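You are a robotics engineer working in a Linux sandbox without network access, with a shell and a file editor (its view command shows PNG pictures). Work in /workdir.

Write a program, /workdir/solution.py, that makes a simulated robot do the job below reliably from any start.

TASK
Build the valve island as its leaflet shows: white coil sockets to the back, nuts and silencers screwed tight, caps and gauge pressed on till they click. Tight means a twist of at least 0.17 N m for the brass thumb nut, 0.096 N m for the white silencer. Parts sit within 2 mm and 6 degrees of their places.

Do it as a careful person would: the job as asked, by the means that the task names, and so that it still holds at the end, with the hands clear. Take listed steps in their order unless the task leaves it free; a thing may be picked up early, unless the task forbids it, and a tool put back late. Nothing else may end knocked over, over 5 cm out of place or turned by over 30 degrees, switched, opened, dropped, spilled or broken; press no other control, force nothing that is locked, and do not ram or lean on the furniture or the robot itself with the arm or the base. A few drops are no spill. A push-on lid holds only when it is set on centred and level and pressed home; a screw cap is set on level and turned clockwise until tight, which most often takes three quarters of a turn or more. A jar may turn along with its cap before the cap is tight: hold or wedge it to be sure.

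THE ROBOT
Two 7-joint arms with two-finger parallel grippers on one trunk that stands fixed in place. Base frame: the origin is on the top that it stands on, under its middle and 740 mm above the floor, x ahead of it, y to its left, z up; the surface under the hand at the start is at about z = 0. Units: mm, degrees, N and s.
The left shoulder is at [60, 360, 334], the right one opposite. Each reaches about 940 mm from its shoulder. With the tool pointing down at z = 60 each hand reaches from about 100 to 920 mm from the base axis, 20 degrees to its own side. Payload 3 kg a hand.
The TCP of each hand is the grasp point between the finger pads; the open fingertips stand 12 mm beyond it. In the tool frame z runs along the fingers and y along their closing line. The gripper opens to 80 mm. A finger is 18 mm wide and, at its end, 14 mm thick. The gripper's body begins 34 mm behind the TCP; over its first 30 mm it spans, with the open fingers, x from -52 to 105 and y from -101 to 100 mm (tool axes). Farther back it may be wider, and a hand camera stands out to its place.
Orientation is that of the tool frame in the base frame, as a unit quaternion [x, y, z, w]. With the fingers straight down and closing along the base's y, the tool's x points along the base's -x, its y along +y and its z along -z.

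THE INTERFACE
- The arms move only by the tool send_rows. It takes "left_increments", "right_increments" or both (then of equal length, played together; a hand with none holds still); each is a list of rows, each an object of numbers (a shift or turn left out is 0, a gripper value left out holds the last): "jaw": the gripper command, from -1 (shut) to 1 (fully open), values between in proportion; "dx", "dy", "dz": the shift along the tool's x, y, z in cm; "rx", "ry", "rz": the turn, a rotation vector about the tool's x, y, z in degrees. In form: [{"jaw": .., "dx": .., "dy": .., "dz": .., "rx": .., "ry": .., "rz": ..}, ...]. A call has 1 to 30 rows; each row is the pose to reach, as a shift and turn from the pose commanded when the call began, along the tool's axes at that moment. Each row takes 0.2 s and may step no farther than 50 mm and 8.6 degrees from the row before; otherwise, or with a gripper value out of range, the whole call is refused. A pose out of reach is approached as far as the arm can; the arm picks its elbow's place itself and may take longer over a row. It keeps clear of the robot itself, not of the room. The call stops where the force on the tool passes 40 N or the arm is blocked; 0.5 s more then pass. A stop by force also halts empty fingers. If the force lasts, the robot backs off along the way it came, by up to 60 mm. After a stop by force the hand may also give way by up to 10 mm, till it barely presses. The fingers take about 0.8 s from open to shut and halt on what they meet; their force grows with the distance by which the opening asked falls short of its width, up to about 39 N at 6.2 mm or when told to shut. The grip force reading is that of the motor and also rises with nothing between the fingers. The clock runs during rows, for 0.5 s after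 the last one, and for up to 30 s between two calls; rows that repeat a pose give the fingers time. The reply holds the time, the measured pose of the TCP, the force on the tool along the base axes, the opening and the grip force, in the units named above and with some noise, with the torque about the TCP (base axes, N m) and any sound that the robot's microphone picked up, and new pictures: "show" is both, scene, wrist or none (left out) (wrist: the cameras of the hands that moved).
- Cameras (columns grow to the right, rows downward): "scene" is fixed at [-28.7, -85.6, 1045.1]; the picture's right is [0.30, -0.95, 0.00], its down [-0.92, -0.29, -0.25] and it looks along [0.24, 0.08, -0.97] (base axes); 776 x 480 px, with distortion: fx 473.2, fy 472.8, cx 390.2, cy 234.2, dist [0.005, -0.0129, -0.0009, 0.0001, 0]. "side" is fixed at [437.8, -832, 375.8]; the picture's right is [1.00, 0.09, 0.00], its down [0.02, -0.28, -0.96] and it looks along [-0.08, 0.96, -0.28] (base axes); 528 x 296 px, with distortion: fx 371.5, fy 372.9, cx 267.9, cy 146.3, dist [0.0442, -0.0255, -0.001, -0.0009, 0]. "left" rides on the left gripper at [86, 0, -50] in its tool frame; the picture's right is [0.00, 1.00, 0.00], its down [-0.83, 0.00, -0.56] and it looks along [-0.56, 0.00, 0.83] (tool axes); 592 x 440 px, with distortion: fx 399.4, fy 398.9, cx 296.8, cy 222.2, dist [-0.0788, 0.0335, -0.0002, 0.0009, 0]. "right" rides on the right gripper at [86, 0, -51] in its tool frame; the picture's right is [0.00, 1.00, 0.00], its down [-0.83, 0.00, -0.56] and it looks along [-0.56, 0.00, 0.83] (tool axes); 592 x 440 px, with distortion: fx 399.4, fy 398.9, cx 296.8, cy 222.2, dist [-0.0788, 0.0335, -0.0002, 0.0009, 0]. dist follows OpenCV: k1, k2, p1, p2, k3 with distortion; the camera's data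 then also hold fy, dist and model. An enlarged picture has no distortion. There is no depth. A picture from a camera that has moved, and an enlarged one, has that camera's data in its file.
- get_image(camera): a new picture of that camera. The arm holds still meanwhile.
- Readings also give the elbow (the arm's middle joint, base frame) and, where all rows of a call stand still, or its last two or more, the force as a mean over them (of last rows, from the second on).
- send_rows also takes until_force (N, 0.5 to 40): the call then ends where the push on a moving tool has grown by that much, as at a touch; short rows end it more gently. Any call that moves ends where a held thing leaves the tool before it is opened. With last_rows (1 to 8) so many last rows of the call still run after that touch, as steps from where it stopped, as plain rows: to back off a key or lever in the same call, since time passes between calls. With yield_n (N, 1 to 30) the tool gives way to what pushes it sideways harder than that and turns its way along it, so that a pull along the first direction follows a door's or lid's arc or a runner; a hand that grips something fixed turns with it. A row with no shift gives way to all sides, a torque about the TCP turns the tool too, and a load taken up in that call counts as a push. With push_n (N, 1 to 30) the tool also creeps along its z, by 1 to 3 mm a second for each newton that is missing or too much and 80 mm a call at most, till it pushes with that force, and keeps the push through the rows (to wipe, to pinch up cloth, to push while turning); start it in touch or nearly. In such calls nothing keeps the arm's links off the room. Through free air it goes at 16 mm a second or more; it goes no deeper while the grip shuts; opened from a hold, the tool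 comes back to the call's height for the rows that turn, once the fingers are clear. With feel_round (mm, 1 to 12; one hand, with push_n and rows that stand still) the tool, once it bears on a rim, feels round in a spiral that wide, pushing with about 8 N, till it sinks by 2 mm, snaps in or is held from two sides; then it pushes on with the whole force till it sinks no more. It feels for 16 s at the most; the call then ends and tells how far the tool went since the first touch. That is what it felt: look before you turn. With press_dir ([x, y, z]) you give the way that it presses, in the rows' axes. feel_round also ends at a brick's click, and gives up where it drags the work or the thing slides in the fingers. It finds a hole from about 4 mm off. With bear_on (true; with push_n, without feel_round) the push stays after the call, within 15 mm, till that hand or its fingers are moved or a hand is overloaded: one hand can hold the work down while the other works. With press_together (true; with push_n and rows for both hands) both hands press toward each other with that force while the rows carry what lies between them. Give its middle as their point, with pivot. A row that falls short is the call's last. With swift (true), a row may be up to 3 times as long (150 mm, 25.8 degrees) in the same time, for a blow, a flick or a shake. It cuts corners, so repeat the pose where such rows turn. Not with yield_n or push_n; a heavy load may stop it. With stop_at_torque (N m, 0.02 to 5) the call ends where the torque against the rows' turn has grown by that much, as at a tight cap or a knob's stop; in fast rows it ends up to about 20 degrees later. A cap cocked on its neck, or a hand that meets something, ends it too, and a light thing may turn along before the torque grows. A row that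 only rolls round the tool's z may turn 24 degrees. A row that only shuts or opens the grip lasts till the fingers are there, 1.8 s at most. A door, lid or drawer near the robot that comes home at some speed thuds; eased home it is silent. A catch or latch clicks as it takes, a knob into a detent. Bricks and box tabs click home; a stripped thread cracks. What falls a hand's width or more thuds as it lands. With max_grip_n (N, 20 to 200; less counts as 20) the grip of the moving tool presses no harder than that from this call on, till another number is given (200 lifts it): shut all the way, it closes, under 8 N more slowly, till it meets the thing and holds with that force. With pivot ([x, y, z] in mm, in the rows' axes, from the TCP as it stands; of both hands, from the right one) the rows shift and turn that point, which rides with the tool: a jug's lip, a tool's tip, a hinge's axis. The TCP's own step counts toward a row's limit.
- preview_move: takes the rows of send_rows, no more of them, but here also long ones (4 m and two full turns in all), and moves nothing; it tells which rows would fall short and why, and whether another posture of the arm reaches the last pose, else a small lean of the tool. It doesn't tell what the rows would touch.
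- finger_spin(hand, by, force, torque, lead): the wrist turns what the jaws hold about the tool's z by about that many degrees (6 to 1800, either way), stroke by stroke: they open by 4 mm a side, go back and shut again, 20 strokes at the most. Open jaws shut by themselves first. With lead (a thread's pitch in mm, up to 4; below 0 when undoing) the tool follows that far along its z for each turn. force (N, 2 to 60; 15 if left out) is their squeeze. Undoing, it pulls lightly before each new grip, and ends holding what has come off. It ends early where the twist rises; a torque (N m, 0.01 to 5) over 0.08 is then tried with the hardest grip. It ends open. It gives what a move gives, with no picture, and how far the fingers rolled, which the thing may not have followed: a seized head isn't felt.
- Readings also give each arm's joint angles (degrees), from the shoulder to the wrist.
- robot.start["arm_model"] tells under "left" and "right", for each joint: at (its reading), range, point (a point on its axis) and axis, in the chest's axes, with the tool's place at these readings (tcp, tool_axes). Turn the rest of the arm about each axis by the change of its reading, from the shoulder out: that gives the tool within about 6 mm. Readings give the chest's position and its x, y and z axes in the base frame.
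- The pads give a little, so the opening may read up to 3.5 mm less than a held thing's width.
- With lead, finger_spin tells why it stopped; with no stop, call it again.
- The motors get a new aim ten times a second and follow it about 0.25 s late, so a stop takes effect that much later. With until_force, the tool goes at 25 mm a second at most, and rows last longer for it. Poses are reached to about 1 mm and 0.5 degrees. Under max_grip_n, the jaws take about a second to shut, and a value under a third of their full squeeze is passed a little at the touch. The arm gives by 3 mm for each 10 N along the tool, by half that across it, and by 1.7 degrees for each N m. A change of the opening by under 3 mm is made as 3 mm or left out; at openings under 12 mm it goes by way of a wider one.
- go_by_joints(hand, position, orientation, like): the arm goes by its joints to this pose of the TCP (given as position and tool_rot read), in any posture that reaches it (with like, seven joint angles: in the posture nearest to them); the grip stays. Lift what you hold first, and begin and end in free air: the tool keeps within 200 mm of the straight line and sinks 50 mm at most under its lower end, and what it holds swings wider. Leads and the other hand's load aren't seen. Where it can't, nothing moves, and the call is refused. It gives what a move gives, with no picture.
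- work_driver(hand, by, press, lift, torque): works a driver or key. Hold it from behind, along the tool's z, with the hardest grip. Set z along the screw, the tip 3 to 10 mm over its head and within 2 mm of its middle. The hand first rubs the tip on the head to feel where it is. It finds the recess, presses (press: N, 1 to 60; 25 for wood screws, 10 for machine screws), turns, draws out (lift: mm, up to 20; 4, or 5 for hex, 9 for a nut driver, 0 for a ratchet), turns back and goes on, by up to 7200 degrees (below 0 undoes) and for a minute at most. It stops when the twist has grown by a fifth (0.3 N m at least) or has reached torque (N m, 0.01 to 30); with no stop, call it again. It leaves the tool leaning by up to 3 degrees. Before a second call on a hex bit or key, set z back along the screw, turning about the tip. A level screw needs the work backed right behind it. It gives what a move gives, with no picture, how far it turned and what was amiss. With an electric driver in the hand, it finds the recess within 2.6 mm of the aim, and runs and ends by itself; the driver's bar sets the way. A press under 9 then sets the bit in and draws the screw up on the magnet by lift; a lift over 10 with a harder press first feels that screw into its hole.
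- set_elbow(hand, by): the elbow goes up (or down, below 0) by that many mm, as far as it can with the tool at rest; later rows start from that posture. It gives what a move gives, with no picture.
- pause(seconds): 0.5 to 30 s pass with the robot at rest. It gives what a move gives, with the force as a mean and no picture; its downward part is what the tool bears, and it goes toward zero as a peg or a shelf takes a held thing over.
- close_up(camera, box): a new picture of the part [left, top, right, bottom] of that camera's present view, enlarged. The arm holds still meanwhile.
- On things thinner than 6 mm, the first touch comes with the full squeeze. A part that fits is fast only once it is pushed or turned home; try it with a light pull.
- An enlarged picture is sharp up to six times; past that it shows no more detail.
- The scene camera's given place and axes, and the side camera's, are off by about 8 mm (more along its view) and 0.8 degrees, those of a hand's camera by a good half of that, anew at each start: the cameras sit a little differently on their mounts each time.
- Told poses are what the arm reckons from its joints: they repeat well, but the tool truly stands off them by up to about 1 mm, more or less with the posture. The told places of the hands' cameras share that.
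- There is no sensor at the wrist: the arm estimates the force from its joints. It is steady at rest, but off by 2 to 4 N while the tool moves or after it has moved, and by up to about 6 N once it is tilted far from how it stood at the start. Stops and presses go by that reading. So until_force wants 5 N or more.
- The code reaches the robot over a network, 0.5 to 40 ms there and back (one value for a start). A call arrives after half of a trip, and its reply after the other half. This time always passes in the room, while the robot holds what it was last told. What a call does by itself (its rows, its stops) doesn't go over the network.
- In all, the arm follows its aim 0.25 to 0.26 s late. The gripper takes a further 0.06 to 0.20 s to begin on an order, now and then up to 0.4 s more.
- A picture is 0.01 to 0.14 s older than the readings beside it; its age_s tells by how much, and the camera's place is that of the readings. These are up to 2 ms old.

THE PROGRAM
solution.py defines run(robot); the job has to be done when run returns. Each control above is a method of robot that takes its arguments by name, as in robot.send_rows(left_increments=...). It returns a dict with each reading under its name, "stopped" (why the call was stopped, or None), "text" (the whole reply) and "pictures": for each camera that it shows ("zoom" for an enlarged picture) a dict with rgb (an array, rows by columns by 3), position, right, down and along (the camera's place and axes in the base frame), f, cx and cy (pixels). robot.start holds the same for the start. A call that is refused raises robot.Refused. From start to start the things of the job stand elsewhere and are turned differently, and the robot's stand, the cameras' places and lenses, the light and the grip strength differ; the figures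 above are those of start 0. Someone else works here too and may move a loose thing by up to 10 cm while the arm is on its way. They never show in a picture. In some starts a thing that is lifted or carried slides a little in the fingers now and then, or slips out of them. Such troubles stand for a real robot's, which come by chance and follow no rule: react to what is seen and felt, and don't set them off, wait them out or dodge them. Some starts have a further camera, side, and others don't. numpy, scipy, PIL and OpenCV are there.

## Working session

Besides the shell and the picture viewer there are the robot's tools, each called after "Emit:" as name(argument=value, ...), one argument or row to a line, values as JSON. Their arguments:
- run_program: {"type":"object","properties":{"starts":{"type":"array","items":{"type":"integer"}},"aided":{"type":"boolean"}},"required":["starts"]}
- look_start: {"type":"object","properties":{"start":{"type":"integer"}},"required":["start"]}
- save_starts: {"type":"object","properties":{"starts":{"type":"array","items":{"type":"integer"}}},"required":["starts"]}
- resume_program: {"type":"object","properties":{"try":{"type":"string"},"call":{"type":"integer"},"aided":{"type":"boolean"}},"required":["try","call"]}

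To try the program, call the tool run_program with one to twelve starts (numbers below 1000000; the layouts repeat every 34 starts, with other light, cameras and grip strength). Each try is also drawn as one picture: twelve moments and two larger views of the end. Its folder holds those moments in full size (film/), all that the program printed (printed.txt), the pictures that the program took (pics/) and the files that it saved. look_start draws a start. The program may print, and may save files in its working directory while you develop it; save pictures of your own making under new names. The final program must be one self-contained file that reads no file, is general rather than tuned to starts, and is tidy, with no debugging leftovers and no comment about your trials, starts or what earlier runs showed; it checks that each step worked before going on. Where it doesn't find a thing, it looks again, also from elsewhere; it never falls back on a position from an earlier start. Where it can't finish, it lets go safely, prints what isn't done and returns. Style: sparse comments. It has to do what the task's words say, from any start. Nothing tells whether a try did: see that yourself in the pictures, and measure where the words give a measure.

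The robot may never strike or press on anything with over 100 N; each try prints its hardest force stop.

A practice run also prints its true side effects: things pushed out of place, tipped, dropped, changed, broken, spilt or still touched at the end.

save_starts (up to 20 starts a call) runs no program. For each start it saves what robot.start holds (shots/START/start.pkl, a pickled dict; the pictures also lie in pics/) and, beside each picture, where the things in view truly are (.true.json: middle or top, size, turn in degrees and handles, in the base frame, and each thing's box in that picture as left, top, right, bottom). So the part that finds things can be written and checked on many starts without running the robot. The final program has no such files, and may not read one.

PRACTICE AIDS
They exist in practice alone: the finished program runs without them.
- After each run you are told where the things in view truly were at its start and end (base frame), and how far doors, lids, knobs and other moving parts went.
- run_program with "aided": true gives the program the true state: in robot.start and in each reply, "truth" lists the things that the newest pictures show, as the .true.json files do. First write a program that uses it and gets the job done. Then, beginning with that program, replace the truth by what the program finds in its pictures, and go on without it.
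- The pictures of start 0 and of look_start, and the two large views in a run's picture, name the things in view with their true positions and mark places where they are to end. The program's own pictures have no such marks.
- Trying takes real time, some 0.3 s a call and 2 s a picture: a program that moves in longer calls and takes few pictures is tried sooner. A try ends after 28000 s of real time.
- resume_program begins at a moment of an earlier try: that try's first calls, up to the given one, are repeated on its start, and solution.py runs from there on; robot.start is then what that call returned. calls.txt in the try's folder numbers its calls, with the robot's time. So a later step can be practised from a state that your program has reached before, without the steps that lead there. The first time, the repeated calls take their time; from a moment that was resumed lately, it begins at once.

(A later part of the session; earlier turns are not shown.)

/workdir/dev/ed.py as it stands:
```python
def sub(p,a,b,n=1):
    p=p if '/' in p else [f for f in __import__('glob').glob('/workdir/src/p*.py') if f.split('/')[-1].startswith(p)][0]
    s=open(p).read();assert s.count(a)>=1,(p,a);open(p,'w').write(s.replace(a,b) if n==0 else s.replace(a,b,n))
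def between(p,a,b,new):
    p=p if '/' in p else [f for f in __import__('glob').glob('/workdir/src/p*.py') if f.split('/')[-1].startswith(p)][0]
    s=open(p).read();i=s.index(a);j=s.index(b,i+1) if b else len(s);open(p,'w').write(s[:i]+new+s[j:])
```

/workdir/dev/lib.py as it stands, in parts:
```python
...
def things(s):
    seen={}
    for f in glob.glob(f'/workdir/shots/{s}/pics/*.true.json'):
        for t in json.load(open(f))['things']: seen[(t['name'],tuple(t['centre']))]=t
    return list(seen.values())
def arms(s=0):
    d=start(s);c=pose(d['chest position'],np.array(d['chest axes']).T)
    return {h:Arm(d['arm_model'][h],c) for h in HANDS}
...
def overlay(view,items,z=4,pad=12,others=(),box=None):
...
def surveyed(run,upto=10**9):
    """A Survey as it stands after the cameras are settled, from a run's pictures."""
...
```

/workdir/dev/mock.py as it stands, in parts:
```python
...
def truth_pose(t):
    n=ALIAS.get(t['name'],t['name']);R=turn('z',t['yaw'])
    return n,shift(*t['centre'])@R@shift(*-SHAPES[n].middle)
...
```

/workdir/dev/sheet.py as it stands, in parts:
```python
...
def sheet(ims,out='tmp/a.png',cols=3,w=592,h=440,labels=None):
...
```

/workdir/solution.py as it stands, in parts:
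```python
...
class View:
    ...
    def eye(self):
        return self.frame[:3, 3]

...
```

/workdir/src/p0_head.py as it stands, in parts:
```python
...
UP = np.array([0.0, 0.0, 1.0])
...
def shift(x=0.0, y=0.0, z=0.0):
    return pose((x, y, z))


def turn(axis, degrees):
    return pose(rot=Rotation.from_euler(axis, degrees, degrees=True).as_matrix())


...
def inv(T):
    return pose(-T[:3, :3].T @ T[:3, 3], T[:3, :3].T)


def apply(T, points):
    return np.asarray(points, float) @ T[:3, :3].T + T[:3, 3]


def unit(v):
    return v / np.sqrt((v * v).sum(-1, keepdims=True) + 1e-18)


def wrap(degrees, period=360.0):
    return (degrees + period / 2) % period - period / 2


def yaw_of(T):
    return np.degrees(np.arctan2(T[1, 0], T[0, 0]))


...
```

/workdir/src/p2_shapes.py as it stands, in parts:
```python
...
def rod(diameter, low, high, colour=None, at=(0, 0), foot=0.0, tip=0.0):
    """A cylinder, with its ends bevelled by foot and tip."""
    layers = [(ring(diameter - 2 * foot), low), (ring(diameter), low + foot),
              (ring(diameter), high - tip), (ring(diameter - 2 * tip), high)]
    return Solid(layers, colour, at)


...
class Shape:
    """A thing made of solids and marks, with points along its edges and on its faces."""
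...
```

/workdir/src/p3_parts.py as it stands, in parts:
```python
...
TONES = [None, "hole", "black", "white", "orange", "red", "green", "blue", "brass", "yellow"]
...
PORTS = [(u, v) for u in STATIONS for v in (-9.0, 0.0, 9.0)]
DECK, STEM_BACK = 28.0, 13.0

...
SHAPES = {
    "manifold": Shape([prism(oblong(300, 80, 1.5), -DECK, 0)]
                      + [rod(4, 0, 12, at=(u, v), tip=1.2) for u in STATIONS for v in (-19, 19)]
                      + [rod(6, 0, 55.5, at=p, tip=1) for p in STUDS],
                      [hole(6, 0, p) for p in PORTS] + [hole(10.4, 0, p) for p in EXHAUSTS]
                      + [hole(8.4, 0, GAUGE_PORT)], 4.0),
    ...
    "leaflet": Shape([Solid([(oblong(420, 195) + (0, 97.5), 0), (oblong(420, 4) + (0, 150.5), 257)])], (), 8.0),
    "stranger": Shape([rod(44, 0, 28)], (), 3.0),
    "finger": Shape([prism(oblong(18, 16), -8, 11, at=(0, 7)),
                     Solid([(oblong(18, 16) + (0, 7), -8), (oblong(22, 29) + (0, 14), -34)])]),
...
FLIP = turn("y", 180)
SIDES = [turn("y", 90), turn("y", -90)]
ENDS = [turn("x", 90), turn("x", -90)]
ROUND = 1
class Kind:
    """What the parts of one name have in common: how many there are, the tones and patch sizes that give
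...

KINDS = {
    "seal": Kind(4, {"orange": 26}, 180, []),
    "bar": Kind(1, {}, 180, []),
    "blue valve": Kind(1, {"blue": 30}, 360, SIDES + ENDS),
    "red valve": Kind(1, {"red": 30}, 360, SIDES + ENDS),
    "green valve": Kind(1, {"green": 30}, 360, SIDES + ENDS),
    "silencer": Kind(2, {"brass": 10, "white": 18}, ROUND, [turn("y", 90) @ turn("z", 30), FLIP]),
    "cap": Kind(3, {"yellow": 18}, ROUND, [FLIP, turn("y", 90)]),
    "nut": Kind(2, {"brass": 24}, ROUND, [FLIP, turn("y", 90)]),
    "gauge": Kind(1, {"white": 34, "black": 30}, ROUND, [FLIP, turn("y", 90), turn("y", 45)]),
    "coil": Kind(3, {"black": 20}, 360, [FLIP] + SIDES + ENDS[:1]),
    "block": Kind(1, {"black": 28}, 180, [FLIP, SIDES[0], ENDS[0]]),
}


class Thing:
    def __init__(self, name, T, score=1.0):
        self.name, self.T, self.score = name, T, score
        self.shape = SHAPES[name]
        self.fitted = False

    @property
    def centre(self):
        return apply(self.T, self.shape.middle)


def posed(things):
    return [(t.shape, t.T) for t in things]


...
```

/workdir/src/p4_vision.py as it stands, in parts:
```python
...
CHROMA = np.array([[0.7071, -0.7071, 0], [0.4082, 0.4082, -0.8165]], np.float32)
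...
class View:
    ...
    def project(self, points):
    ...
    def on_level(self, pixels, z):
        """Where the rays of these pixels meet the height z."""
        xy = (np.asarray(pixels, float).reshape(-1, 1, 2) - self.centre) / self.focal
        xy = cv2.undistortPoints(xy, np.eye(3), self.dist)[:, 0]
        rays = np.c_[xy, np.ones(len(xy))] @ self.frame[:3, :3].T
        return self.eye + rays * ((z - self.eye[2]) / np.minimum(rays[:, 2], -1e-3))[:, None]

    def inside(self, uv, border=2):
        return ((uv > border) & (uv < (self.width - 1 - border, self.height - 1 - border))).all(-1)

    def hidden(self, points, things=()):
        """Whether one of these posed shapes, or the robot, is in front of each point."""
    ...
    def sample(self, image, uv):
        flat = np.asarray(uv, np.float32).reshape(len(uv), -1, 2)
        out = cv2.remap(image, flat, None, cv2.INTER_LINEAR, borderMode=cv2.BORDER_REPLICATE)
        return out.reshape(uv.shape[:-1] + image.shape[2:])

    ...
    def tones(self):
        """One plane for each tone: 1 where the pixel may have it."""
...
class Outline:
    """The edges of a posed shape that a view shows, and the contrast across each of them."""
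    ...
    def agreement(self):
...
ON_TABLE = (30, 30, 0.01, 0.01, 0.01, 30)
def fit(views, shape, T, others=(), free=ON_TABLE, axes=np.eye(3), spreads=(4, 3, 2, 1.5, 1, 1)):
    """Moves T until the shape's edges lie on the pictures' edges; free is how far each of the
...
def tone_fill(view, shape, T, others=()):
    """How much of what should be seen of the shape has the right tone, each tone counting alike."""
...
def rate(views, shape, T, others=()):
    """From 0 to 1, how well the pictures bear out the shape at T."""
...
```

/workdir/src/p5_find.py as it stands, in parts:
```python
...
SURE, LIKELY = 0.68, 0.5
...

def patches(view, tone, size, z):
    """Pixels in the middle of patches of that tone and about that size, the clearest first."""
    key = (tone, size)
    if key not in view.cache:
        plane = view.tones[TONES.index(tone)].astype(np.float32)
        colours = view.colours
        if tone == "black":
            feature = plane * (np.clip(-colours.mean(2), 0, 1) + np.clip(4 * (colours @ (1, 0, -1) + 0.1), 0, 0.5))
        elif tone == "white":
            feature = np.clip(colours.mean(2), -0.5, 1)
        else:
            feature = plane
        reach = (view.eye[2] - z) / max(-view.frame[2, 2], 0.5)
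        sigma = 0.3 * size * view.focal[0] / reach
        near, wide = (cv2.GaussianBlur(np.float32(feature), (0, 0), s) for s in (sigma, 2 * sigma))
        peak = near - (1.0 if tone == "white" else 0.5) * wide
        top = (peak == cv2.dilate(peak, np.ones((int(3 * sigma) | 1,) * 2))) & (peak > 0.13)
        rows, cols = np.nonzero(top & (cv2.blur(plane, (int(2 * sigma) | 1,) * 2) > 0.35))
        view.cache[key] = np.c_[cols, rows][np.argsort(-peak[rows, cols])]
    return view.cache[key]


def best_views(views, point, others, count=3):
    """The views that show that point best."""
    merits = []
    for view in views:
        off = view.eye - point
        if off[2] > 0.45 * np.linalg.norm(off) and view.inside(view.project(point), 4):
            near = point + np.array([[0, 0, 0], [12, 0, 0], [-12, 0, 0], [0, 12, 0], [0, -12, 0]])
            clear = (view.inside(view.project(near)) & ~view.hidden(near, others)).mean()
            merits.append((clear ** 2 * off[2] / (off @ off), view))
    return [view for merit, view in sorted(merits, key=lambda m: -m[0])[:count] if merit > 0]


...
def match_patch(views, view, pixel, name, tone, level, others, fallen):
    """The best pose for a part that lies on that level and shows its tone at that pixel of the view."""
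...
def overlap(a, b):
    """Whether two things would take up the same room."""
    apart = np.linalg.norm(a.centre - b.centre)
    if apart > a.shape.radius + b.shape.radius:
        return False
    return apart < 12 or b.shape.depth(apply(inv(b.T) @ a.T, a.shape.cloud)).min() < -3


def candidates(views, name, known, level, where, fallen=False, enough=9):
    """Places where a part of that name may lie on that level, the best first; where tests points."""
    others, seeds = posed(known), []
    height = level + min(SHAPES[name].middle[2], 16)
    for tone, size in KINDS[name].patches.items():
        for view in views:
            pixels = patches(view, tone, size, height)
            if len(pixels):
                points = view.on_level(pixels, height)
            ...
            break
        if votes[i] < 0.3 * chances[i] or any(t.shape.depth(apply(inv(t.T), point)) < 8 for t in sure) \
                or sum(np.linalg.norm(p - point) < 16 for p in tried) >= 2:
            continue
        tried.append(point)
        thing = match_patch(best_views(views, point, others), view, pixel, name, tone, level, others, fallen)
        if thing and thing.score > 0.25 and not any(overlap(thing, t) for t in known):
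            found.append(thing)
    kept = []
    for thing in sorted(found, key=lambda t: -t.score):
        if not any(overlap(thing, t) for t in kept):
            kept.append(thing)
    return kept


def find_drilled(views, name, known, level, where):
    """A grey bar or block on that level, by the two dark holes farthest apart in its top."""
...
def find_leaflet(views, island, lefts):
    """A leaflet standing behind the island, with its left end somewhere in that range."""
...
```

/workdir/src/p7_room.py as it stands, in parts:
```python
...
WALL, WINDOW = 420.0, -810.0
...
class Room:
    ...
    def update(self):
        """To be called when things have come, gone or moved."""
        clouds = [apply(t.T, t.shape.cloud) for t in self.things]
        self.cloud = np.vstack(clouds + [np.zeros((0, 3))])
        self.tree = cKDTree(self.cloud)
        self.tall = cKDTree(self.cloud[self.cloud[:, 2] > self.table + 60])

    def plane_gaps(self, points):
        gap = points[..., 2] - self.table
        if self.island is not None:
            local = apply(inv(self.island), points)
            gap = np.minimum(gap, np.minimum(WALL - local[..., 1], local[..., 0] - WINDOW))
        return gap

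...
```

View /workdir/tmp/a.png

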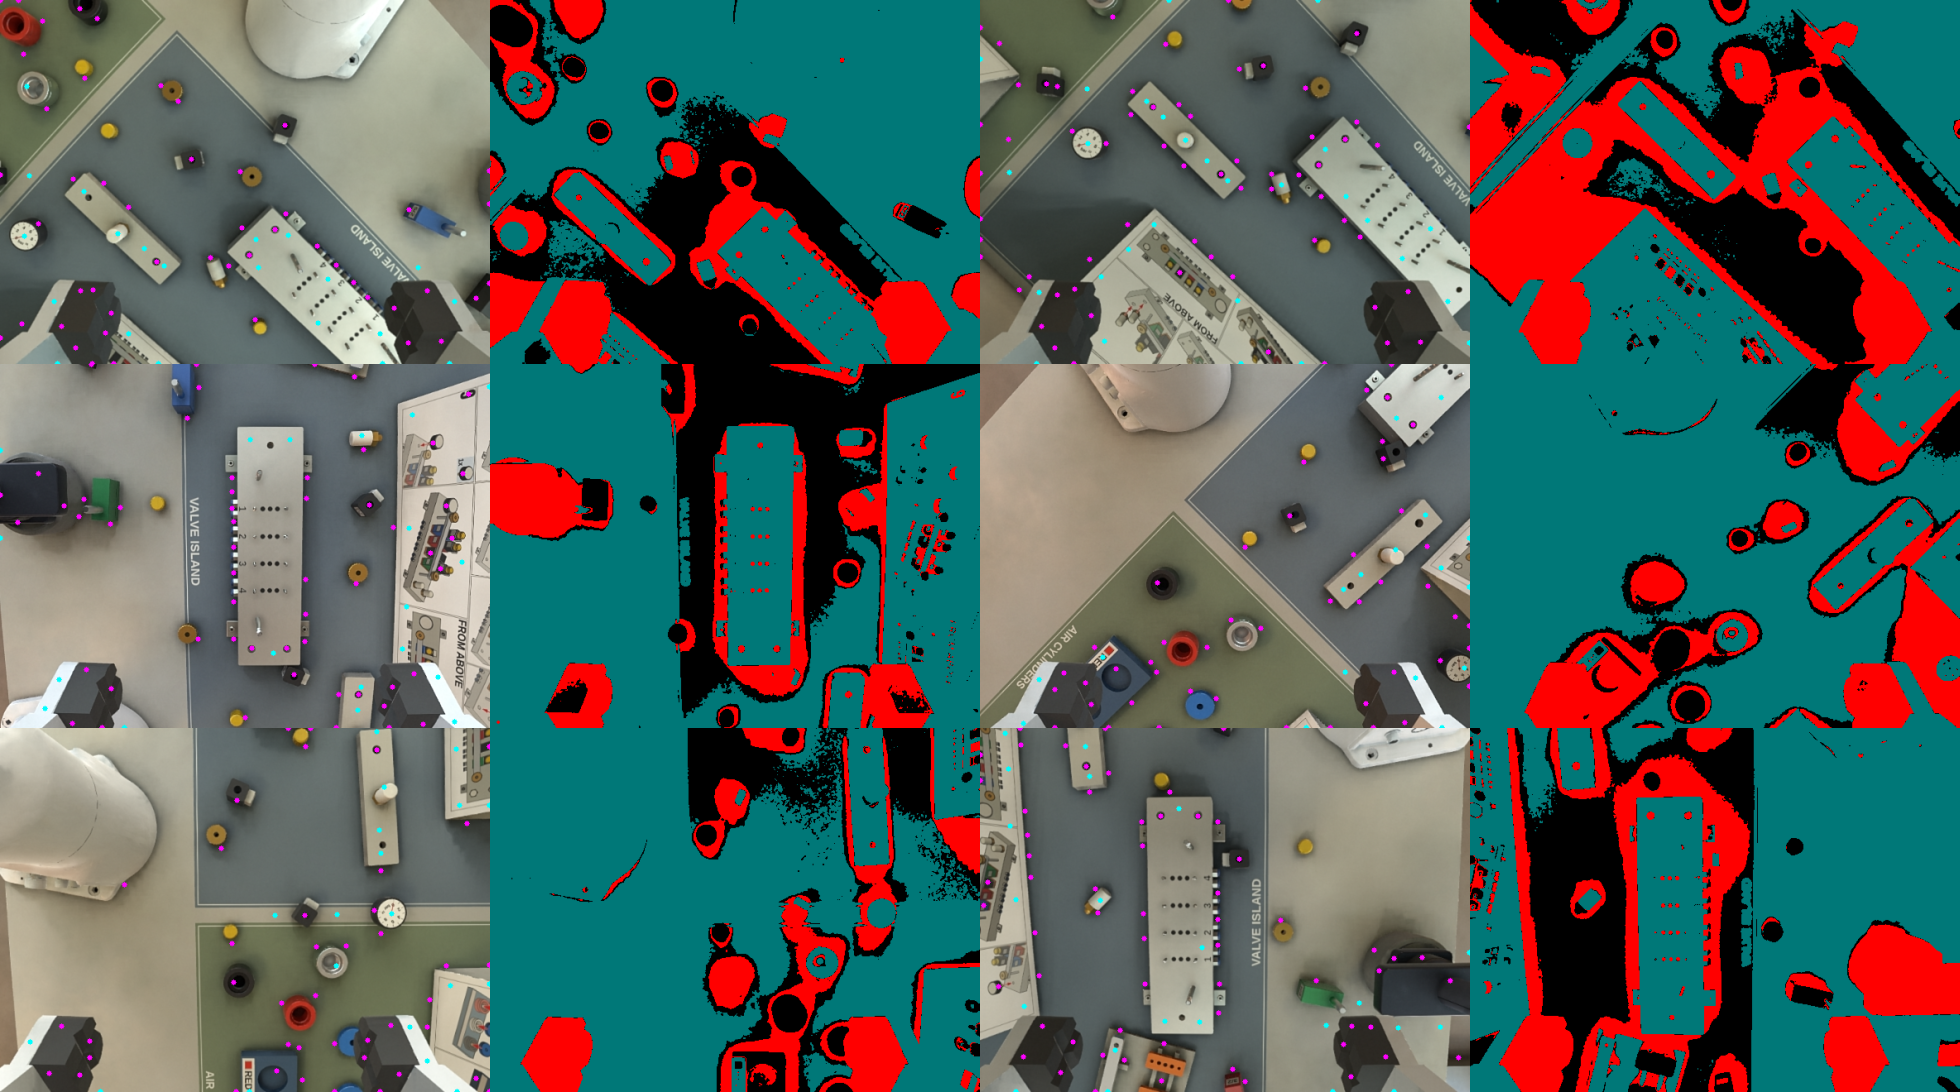

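```bash
cd /workdir/dev && python3 - <<'EOF'
from ed import *
between('p5','def patches','def best_views','''def patches(view, tone, size, z):
    """Pixels in the middle of patches of that tone and about that size, and how clear each is."""
    key = (tone, size)
    if key not in view.cache:
        plane = view.tones[TONES.index(tone)].astype(np.float32)
        colours = view.colours
        if tone == "black":
            feature = plane * (np.clip(-colours.mean(2), 0, 1) + np.clip(4 * (colours @ (1, 0, -1) + 0.1), 0, 0.5))
        elif tone == "white":
            feature = np.clip(colours.mean(2), -0.5, 1)
        else:
            feature = plane
        reach = (view.eye[2] - z) / max(-view.frame[2, 2], 0.5)
        sigma = 0.3 * size * view.focal[0] / reach
        near, wide = (cv2.GaussianBlur(np.float32(feature), (0, 0), s) for s in (sigma, 2 * sigma))
        peak = near - (1.0 if tone == "white" else 0.5) * wide
        top = (peak == cv2.dilate(peak, np.ones((int(3 * sigma) | 1,) * 2))) & (peak > 0.1)
        rows, cols = np.nonzero(top & (cv2.blur(plane, (int(2 * sigma) | 1,) * 2) > 0.35))
        view.cache[key] = np.c_[cols, rows], peak[rows, cols] * (2.0 if tone == "white" else 1.0)
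    return view.cache[key]


''')
between('p5','def candidates','    kept = []','''def seeds_for(views, name, known, level, where):
    """Patches that may be a part of that name, as point, view, pixel and tone; the likeliest first."""
    others, seeds, ranks = posed(known), [], []
    height = level + min(1.2 * SHAPES[name].middle[2], 25)
    for tone, size in KINDS[name].patches.items():
        mine, strengths = [], []
        for view in views:
            pixels, strength = patches(view, tone, size, height)
            if len(pixels):
                points = view.on_level(pixels, height)
                keep = view.inside(pixels, 5) & where(points) & (unit(view.eye - points)[:, 2] > 0.5)
                keep[keep] = ~view.hidden(points[keep], others)
                mine += [(p, view, px, tone) for p, px in zip(points[keep], pixels[keep])]
                strengths += list(strength[keep])
        # A true patch shows in every view of its place.
        points, votes, chances = np.array([s[0] for s in mine]), np.zeros(len(mine)), np.zeros(len(mine))
        for view in views if mine else ():
            shown = view.inside(view.project(points), 15) & (unit(view.eye - points)[:, 2] > 0.55)
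            shown[shown] = ~view.hidden(points[shown], others)
            near = np.linalg.norm(points[:, None] - points, axis=2) < 16
            vote = (near * np.array([s[1] is view for s in mine]) * strengths).max(1)
            votes, chances = votes + vote, chances + (shown | (vote > 0))
        seeds += mine
        ranks += [vote / (chance + 0.3) * unit(s[1].eye - s[0])[2] for vote, chance, s in zip(votes, chances, mine)]
    return [seeds[i] for i in np.argsort(ranks)[::-1]]


def candidates(views, name, known, level, where, fallen=False, enough=1):
    """Places where a part of that name may lie on that level, the best first; where tests points."""
    others, found, tried = posed(known), [], []
    for point, view, pixel, tone in seeds_for(views, name, known, level, where):
        sure = [t for t in found if t.score > SURE]
        if len(sure) >= enough or len(tried) >= 10 + 3 * enough:
            break
        if any(t.shape.depth(apply(inv(t.T), point)) < 8 for t in sure) \\
                or sum(np.linalg.norm(p - point) < 16 for p in tried) >= 2:
            continue
        tried.append(point)
        thing = match_patch(best_views(views, point, others), view, pixel, name, tone, level, others, fallen)
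        if thing and thing.score > 0.25 and not any(overlap(thing, t) for t in known):
            found.append(thing)
''')
open('/workdir/src/p5_find.py','a').write('''

def find_strangers(views, island, known):
    """Whatever stands on the neighbour's mat, as round posts."""
    xs, ys = np.arange(424.0, 640.0, 2), np.arange(-100.0, 200.0, 2)
    frame = island @ shift(z=12 - DECK)
    points = apply(frame, np.stack([*np.meshgrid(xs, ys), np.zeros((len(ys), len(xs)))], -1))
    odd, seen = np.zeros(points.shape[:2]), np.zeros(points.shape[:2])
    for view in views:
        uv = view.project(points)
        valid = view.inside(uv) & (unit(view.eye - points)[..., 2] > 0.65)
        valid[valid] = ~view.hidden(points[valid], posed(known))
        if valid.sum() > 2000:
            colours = view.sample(view.colours, uv)
            off = colours - np.median(colours[valid], axis=0)
            odd, seen = odd + valid * (np.linalg.norm(off @ CHROMA.T, axis=2) > 0.14), seen + valid
    taken = cv2.morphologyEx((odd > 0.6 * seen).astype(np.uint8), cv2.MORPH_CLOSE, np.ones((5, 5)))
    depth, posts = 2 * cv2.distanceTransform(np.pad(taken, 1), cv2.DIST_L2, 5)[1:-1, 1:-1], []
    while depth.max() > 11:
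        _, radius, _, (col, row) = cv2.minMaxLoc(depth)
        posts.append(rod(2 * radius + 2, -DECK, 2, at=(xs[col], ys[row])))
        cv2.circle(depth, (col, row), int(radius / 2) + 2, 0, -1)
    return [Thing("strangers", island, shape=Shape(posts, (), 3.0))] if posts else []
''')
sub('p3','''    "stranger": Shape([rod(44, 0, 28)], (), 3.0),
''','')
sub('p3','''    def __init__(self, name, T, score=1.0):
        self.name, self.T, self.score = name, T, score
        self.shape = SHAPES[name]
''','''    def __init__(self, name, T, score=1.0, shape=None):
        self.name, self.T, self.score = name, T, score
        self.shape = shape or SHAPES[name]
''')
between('p3','KINDS = {','class Thing','''KINDS = {
    "seal": Kind(4, {"orange": 26}, 180, []),
    "bar": Kind(1, {}, 180, []),
    "holder": Kind(1, {}, 180, []),
    "blue valve": Kind(1, {"blue": 30}, 360, SIDES + ENDS),
    "red valve": Kind(1, {"red": 30}, 360, SIDES + ENDS),
    "green valve": Kind(1, {"green": 30}, 360, SIDES + ENDS),
    "cap": Kind(3, {"yellow": 18}, ROUND, [FLIP, turn("y", 90)]),
    "nut": Kind(2, {"brass": 24}, ROUND, [FLIP, turn("y", 90)]),
    "silencer": Kind(2, {"brass": 10, "white": 18}, ROUND, [turn("y", 90) @ turn("z", 30), FLIP]),
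    "gauge": Kind(1, {"white": 34, "black": 30}, ROUND, [FLIP, turn("y", 90), turn("y", 45)]),
    "coil": Kind(3, {"black": 20}, 360, [FLIP] + SIDES + ENDS[:1]),
    "block": Kind(1, {"black": 28}, 180, [FLIP, SIDES[0], ENDS[0]]),
}


''')
sub('p3','''        return apply(self.T, self.shape.middle)
''','''        return apply(self.T, self.shape.middle)

    @property
    def loose(self):
        return self.name in KINDS and not self.fitted
''')
sub('p3','DECK, STEM_BACK = 28.0, 13.0','DECK, RAILS, STEM_BACK = 28.0, 14.0, 13.0')
sub('p7','''    def plane_gaps''','''    def named(self, name):
        return [t for t in self.things if t.name == name]

    def others(self, *things):
        return [t for t in self.things if t not in things]

    def replace(self, old, new):
        self.things = self.others(*old) + list(new)
        self.update()

    def plane_gaps''')
open('/workdir/src/p9_finder.py','w').write('''

# ---------------------------------------------------------------- keeping track of the parts

class Finder:
    def __init__(self, survey):
        self.survey, self.room, self.rig = survey, survey.room, survey.rig

    def on_bench(self, points):
        local = apply(inv(self.room.island), points)
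        clear = (points[:, 0] > -110) & (local[:, 1] < WALL) & (abs(local[:, 0]) < 600)
        for x, y, radius in [(0, 0, 50)] + [(*arm.shoulder[:2], 92) for arm in self.rig.arms.values()]:
            clear &= np.hypot(np.maximum(points[:, 0] - x, 0), points[:, 1] - y) > radius
        return clear

    def missing(self, name):
        held = [load[0] for load in self.room.loads.values() if load]
        return KINDS[name].count - sum(t.name == name for t in self.room.things + held)

    def supports(self, name, fallen):
        """The levels that a part may lie on, each with the thing that gives it."""
        room = self.room
        out = [(room.table, None)]
        if name in ("seal", "bar"):
            out = [(room.table + RAILS, None)] + out * fallen
        if fallen and name != "holder":
            for support, height in (("manifold", 0), ("rack", 5), ("holder", 15)):
                out += [(t.T[2, 3] + height, t) for t in room.named(support)]
        return out

    def spot(self, views, name, fallen=False, near=None, radius=1e4):
        """What may be further parts of that name in these views, the best first."""
        room, found = self.room, []
        known = [t for t in room.things if t.name != "strangers" and not (t.name == "rack" and name == "bar")]
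        for level, support in self.supports(name, fallen):
            def where(points):
                keep = self.on_bench(points)
                if near is not None:
                    keep &= np.linalg.norm((points - near)[:, :2], axis=1) < radius
                if support:
                    keep &= support.shape.depth(apply(inv(support.T), points * (1, 1, 0) + (level - 2) * UP)) < 10
                return keep

            if KINDS[name].patches:
                found += candidates(views, name, known, level, where, fallen, max(1, self.missing(name)))
            else:
                found += find_drilled(views, name, known, level, where)
        for holder in room.named("holder") if name == "silencer" else ():
            for x in (-60.3, 0, 60.3):
                found.append(self.refit(views, Thing(name, holder.T @ shift(x, 0, 15)), (1, 1, 0.5, 0.01, 0.01, 30)))
        found = [t for t in found if not any(overlap(t, k) for k in room.named(name))]
        return sorted(found, key=lambda t: -t.score)

    def refit(self, views, thing, free=ON_TABLE, slack=2.0, aside=None):
        """The thing as the best of these views have it, if it is within about slack of where it was."""
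        others = posed(self.room.others(thing, aside))
        top = thing.centre + UP * (apply(thing.T, thing.shape.corners)[:, 2].max() - thing.centre[2])
        views = best_views(views, top, others)
        if not views:
            return Thing(thing.name, thing.T, 0.0)
        scale = max(1.0, views[0].focal[0] / np.linalg.norm(views[0].eye - top))
        T = fit(views, thing.shape, thing.T, others, free, spreads=np.geomspace(slack * scale, 1, 5))
        return Thing(thing.name, T, rate(views, thing.shape, T, others))

    def accept(self, thing):
        room = self.room
        room.replace([], [thing])
        if thing.name == "bar" and abs(thing.T[2, 3] - room.table - RAILS) < 1:
            back = thing.T @ turn("z", 0 if thing.T[:3, 1] @ room.island[:3, 1] > 0 else 180)
            room.replace(room.named("rack"), [Thing("rack", back @ shift(0, -72, -RAILS))])

    def take_stock(self):
        room, views = self.room, self.survey.views
        room.replace(room.named("leaflet"), [find_leaflet(views, room.island, (-380, -100)),
                                             find_leaflet(views, room.island, (440, 520))])
        doubts = {}
        for name in KINDS:
            for thing in self.spot(views, name):
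                if self.missing(name) and not any(overlap(thing, t) for t in room.things if t.loose and t.name == name):
                    if thing.score > LIKELY:
                        self.accept(thing)
                    else:
                        doubts.setdefault(name, thing.centre)
        room.replace([], find_strangers(views, room.island, room.things))
        return doubts
''')
EOF
cat > t4.py <<'EOF'
from mock import *
for s in eval(sys.argv[1]):
    sv=surveyed(f'006_start{s}');room=sv.room;M=room.island;vs=sv.views;t0=time.time();F=Finder(sv)
    truth=[Thing(*truth_pose(t)) for t in things(s)]
    def show(k):
        c=[t for t in truth if t.name==k.name and np.linalg.norm(t.centre-k.centre)<15]
        if not c: return f'({k.centre[0]:.0f},{k.centre[1]:.0f}){k.score:.2f}'
        return f'{k.score:.2f}[{np.linalg.norm((c[0].centre-k.centre)[:2]):.1f}'+(f',{wrap(yaw_of(k.T)-yaw_of(c[0].T),KINDS[k.name].period):.0f}]' if abs(wrap(yaw_of(k.T)-yaw_of(c[0].T),KINDS[k.name].period))>2 else ']')
    d=F.take_stock()
    print(s,' | '.join(n.split()[0]+' '+' '.join(show(k) for k in room.named(n)) for n in KINDS),'MISSING',{n:F.missing(n) for n in KINDS if F.missing(n)},{n:p[:2].round() for n,p in d.items()},f'{time.time()-t0:.0f}s',[[x.corners.mean(0)[:2].round().tolist() for x in k.shape.solids] for k in room.named('strangers')])
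EOF
(timeout 250 python3 -u t4.py "[0,3,4,7]" > ../tmp/o1.txt 2>&1 &  timeout 250 python3 -u t4.py "[9,12,16,25]" > ../tmp/o2.txt 2>&1; wait); cat ../tmp/o1.txt ../tmp/o2.txt
```

```text
0 seal 0.89[0.5] 0.87[0.4] 0.87[1.0] 0.83[0.4] | bar 0.90[0.8] | holder (413,-235)0.88 | blue 0.61[0.4] | red 0.67[0.5] | green 0.61[0.5] | cap 0.54[0.8] | nut 0.69[0.6] 0.66[0.8] | silencer (416,-49)0.69 (507,-269)0.68 | gauge (324,-303)0.55 | coil 0.75[0.3] 0.69[0.8] 0.69[0.6] | block 0.88[0.6] MISSING {'cap': 2} {'cap': array([204., -59.])} 11s [[[614.0, -10.0], [536.0, 24.0], [578.0, 98.0], [600.0, -38.0]]]
3 seal 0.85[0.7] 0.78[1.4] 0.76[1.1] 0.76[0.6] | bar 0.84[1.2] | holder  | blue 0.72[1.6] | red 0.83[1.7] | green 0.61[0.1] | cap 0.51[1.2] | nut 0.83[0.8] | silencer (192,-146)0.66 | gauge  | coil 0.77[1.2] | block 0.78[0.6] MISSING {'holder': 1, 'cap': 2, 'nut': 1, 'silencer': 1, 'gauge': 1, 'coil': 2} {'coil': array([152., 164.])} 10s []
4 seal 0.76[1.4] 0.74[1.4] 0.71[0.2] 0.70[1.1] | bar 0.81[0.8] | holder (434,166)0.87 | blue 0.53[1.6] | red 0.68[0.3] | green  | cap 0.69[0.6] 0.57[0.8] (187,60)0.51 | nut 0.72[1.8] 0.70[0.4] | silencer (353,207)0.62 | gauge (188,5)0.61 | coil 0.81[1.3] 0.81[1.2] 0.72[1.0] | block (245,-56)0.54 MISSING {'green valve': 1, 'silencer': 1} {'silencer': array([434., 166.])} 10s [[[614.0, -12.0], [538.0, 26.0], [580.0, 98.0], [604.0, -42.0]]]
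7 seal 0.80[1.0] 0.75[1.1] 0.74[0.6] 0.69[0.9] | bar 0.88[0.8] | holder (412,-335)0.91 | blue 0.59[2.0] | red 0.76[0.8] | green  | cap (298,-515)0.73 0.64[0.3] 0.61[1.0] | nut 0.83[1.3] 0.70[0.7] | silencer (368,-205)0.65 | gauge (498,-415)0.78 | coil 0.73[0.5] 0.72[0.9] 0.71[1.0] | block 0.67[1.1] MISSING {'green valve': 1, 'silencer': 1} {'green valve': array([124., 251.]), 'silencer': array([ 412., -334.])} 11s [[[608.0, -16.0], [540.0, 26.0], [580.0, 100.0], [606.0, 10.0], [600.0, -42.0]]]
9 seal 0.86[0.9] 0.86[1.0] 0.84[1.1] 0.84[0.8] | bar 0.90[1.5] | holder (415,-329)0.87 | blue 0.67[0.3] | red 0.65[0.6] | green 0.65[0.4] | cap 0.70[0.5] (276,-439)0.68 | nut 0.70[0.6] 0.69[0.2] | silencer (417,72)0.67 (414,-329)0.52 | gauge  | coil 0.88[0.4] 0.69[0.4] 0.66[0.7] | block 0.92[0.5] MISSING {'cap': 1, 'gauge': 1} {'cap': array([150., -11.]), 'gauge': array([ 578., -365.])} 13s [[[612.0, -10.0], [538.0, 26.0], [578.0, 100.0], [600.0, -38.0]]]
12 seal 0.92[0.3] 0.83[1.2] 0.83[1.1] 0.82[1.0] | bar 0.87[0.8] | holder (341,-181)0.88 | blue 0.74[0.1] | red 0.69[0.8] | green 0.61[0.2] | cap 0.66[0.4] (267,-242)0.66 0.65[0.6] | nut 0.75[1.0] 0.71[0.4] | silencer (340,-57)0.67 (341,-181)0.51 | gauge (98,-228)0.79 | coil 0.80[0.6] 0.78[1.1] 0.73[0.9] | block 0.78[0.6] MISSING {} {} 9s [[[614.0, -10.0], [538.0, 24.0], [578.0, 102.0], [604.0, -40.0]]]
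16 seal 0.88[1.5] 0.68[1.3] 0.67[1.7] 0.65[1.8] | bar 0.86[2.0] | holder (441,-69)0.81 | blue 0.67[1.8] | red 0.69[1.0] | green 0.70[1.9] | cap 0.62[1.9] (143,-216)0.59 | nut 0.81[0.9] 0.63[1.2] | silencer (203,47)0.61 | gauge (291,-196)0.66 | coil 0.78[1.7] 0.73[1.3] 0.68[1.7] | block 0.78[0.9] MISSING {'cap': 1, 'silencer': 1} {'cap': array([124.,   7.]), 'silencer': array([441., -69.])} 13s [[[614.0, -10.0], [536.0, 24.0], [580.0, 100.0], [602.0, -38.0]]]
25 seal 0.93[1.3] 0.81[0.4] 0.78[0.5] 0.77[0.7] | bar 0.89[0.3] | holder (418,-325)0.92 | blue 0.59[0.5] | red 0.81[0.2] | green 0.63[1.2] | cap (227,-497)0.80 0.65[1.0] | nut 0.82[1.0] 0.82[1.2] | silencer (406,-91)0.68 (418,-324)0.57 | gauge (427,-471)0.73 | coil 0.85[0.4] 0.80[0.4] 0.72[1.2] | block 0.80[0.5] MISSING {'cap': 1} {'cap': array([ 318., -246.])} 11s [[[612.0, -10.0], [540.0, 28.0], [574.0, 98.0], [602.0, -40.0], [628.0, 16.0]]]
```

```bash
cd /workdir/dev && cat > t5.py <<'EOF'
from mock import *
st={};crops={}
for s in (0,3,4,7,9,12,16,25):
    sv=surveyed(f'006_start{s}');vs=sv.views;F=Finder(sv)
    truth=[Thing(*truth_pose(t)) for t in things(s)]
    for t in truth:t.T=shift(z=sv.room.table)@t.T
    for n,(x,y) in {4:[('silencer',(434,166))],7:[('silencer',(412,-334))],9:[('silencer',(414,-329))],12:[('silencer',(341,-181))],25:[('silencer',(418,-324))]}.get(s,[]): truth.append(Thing(n,shift(x,y,15+sv.room.table)))
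    sv.room.replace([],truth)
    for t in truth:
        r=F.refit(vs,t,slack=2.5);oth=posed(sv.room.others(t))
        for v in best_views(vs,t.centre+10*UP,oth):
            o=Outline(v,t.shape,r.T,oth,3)
            if o.share<.7: continue
            a,f,q=o.agreement(),tone_fill(v,t.shape,r.T,oth),rate([v],t.shape,r.T,oth)
            st.setdefault(t.name,[]).append((a,f,1-q/a/(.2+.8*f),q))
            d=np.linalg.norm(v.eye-t.centre);k=int(1.3*t.shape.radius*v.focal[0]/d);c=np.clip(v.project(t.centre),k,(592-k,440-k)).astype(int)
            if k<200:
                box=(*(c-k),*(c+k));im=overlay(v,[(t.shape,r.T)],5 if k<50 else 3,others=oth,box=box)
                raw=v.rgb[box[1]:box[3],box[0]:box[2]].copy();m=v.tones[t.shape.skin_tones.max()][box[1]:box[3],box[0]:box[2]]
                crops.setdefault(t.name,[]).append((d,im,raw,np.dstack([m*255]*3),f'{a:.2f} {f:.2f} {q:.2f}'))
for n,x in st.items(): print(n,len(x),np.mean(x,0),np.percentile(np.array(x)[:,3],[10,50]))
out=[];lab=[]
for n in('cap','nut','green valve','blue valve','silencer'):
    C=sorted(crops[n],key=lambda c:c[0])
    for c in (C[0],C[2],C[len(C)//2]): out+=list(c[1:4]);lab+=[c[4],'','']
sheet(out,'/workdir/tmp/a.png',9,220,220,lab)
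EOF
python3 t5.py
```

```text
seal 96 [0.81 0.95 0.   0.79] [0.6  0.83]
blue valve 20 [0.68 0.86 0.   0.6 ] [0.38 0.63]
red valve 19 [0.76 0.94 0.   0.72] [0.6  0.71]
green valve 18 [0.68 0.83 0.   0.6 ] [0.4  0.61]
block 21 [0.78 0.96 0.   0.75] [0.54 0.8 ]
bar 22 [0.88 1.   0.   0.88] [0.74 0.9 ]
coil 62 [0.82 0.9  0.   0.75] [0.64 0.76]
nut 41 [0.75 0.92 0.   0.7 ] [0.58 0.7 ]
cap 41 [0.68 0.8  0.   0.58] [0.43 0.58]
silencer 12 [0.72 0.65 0.   0.52] [0.45 0.53]
```

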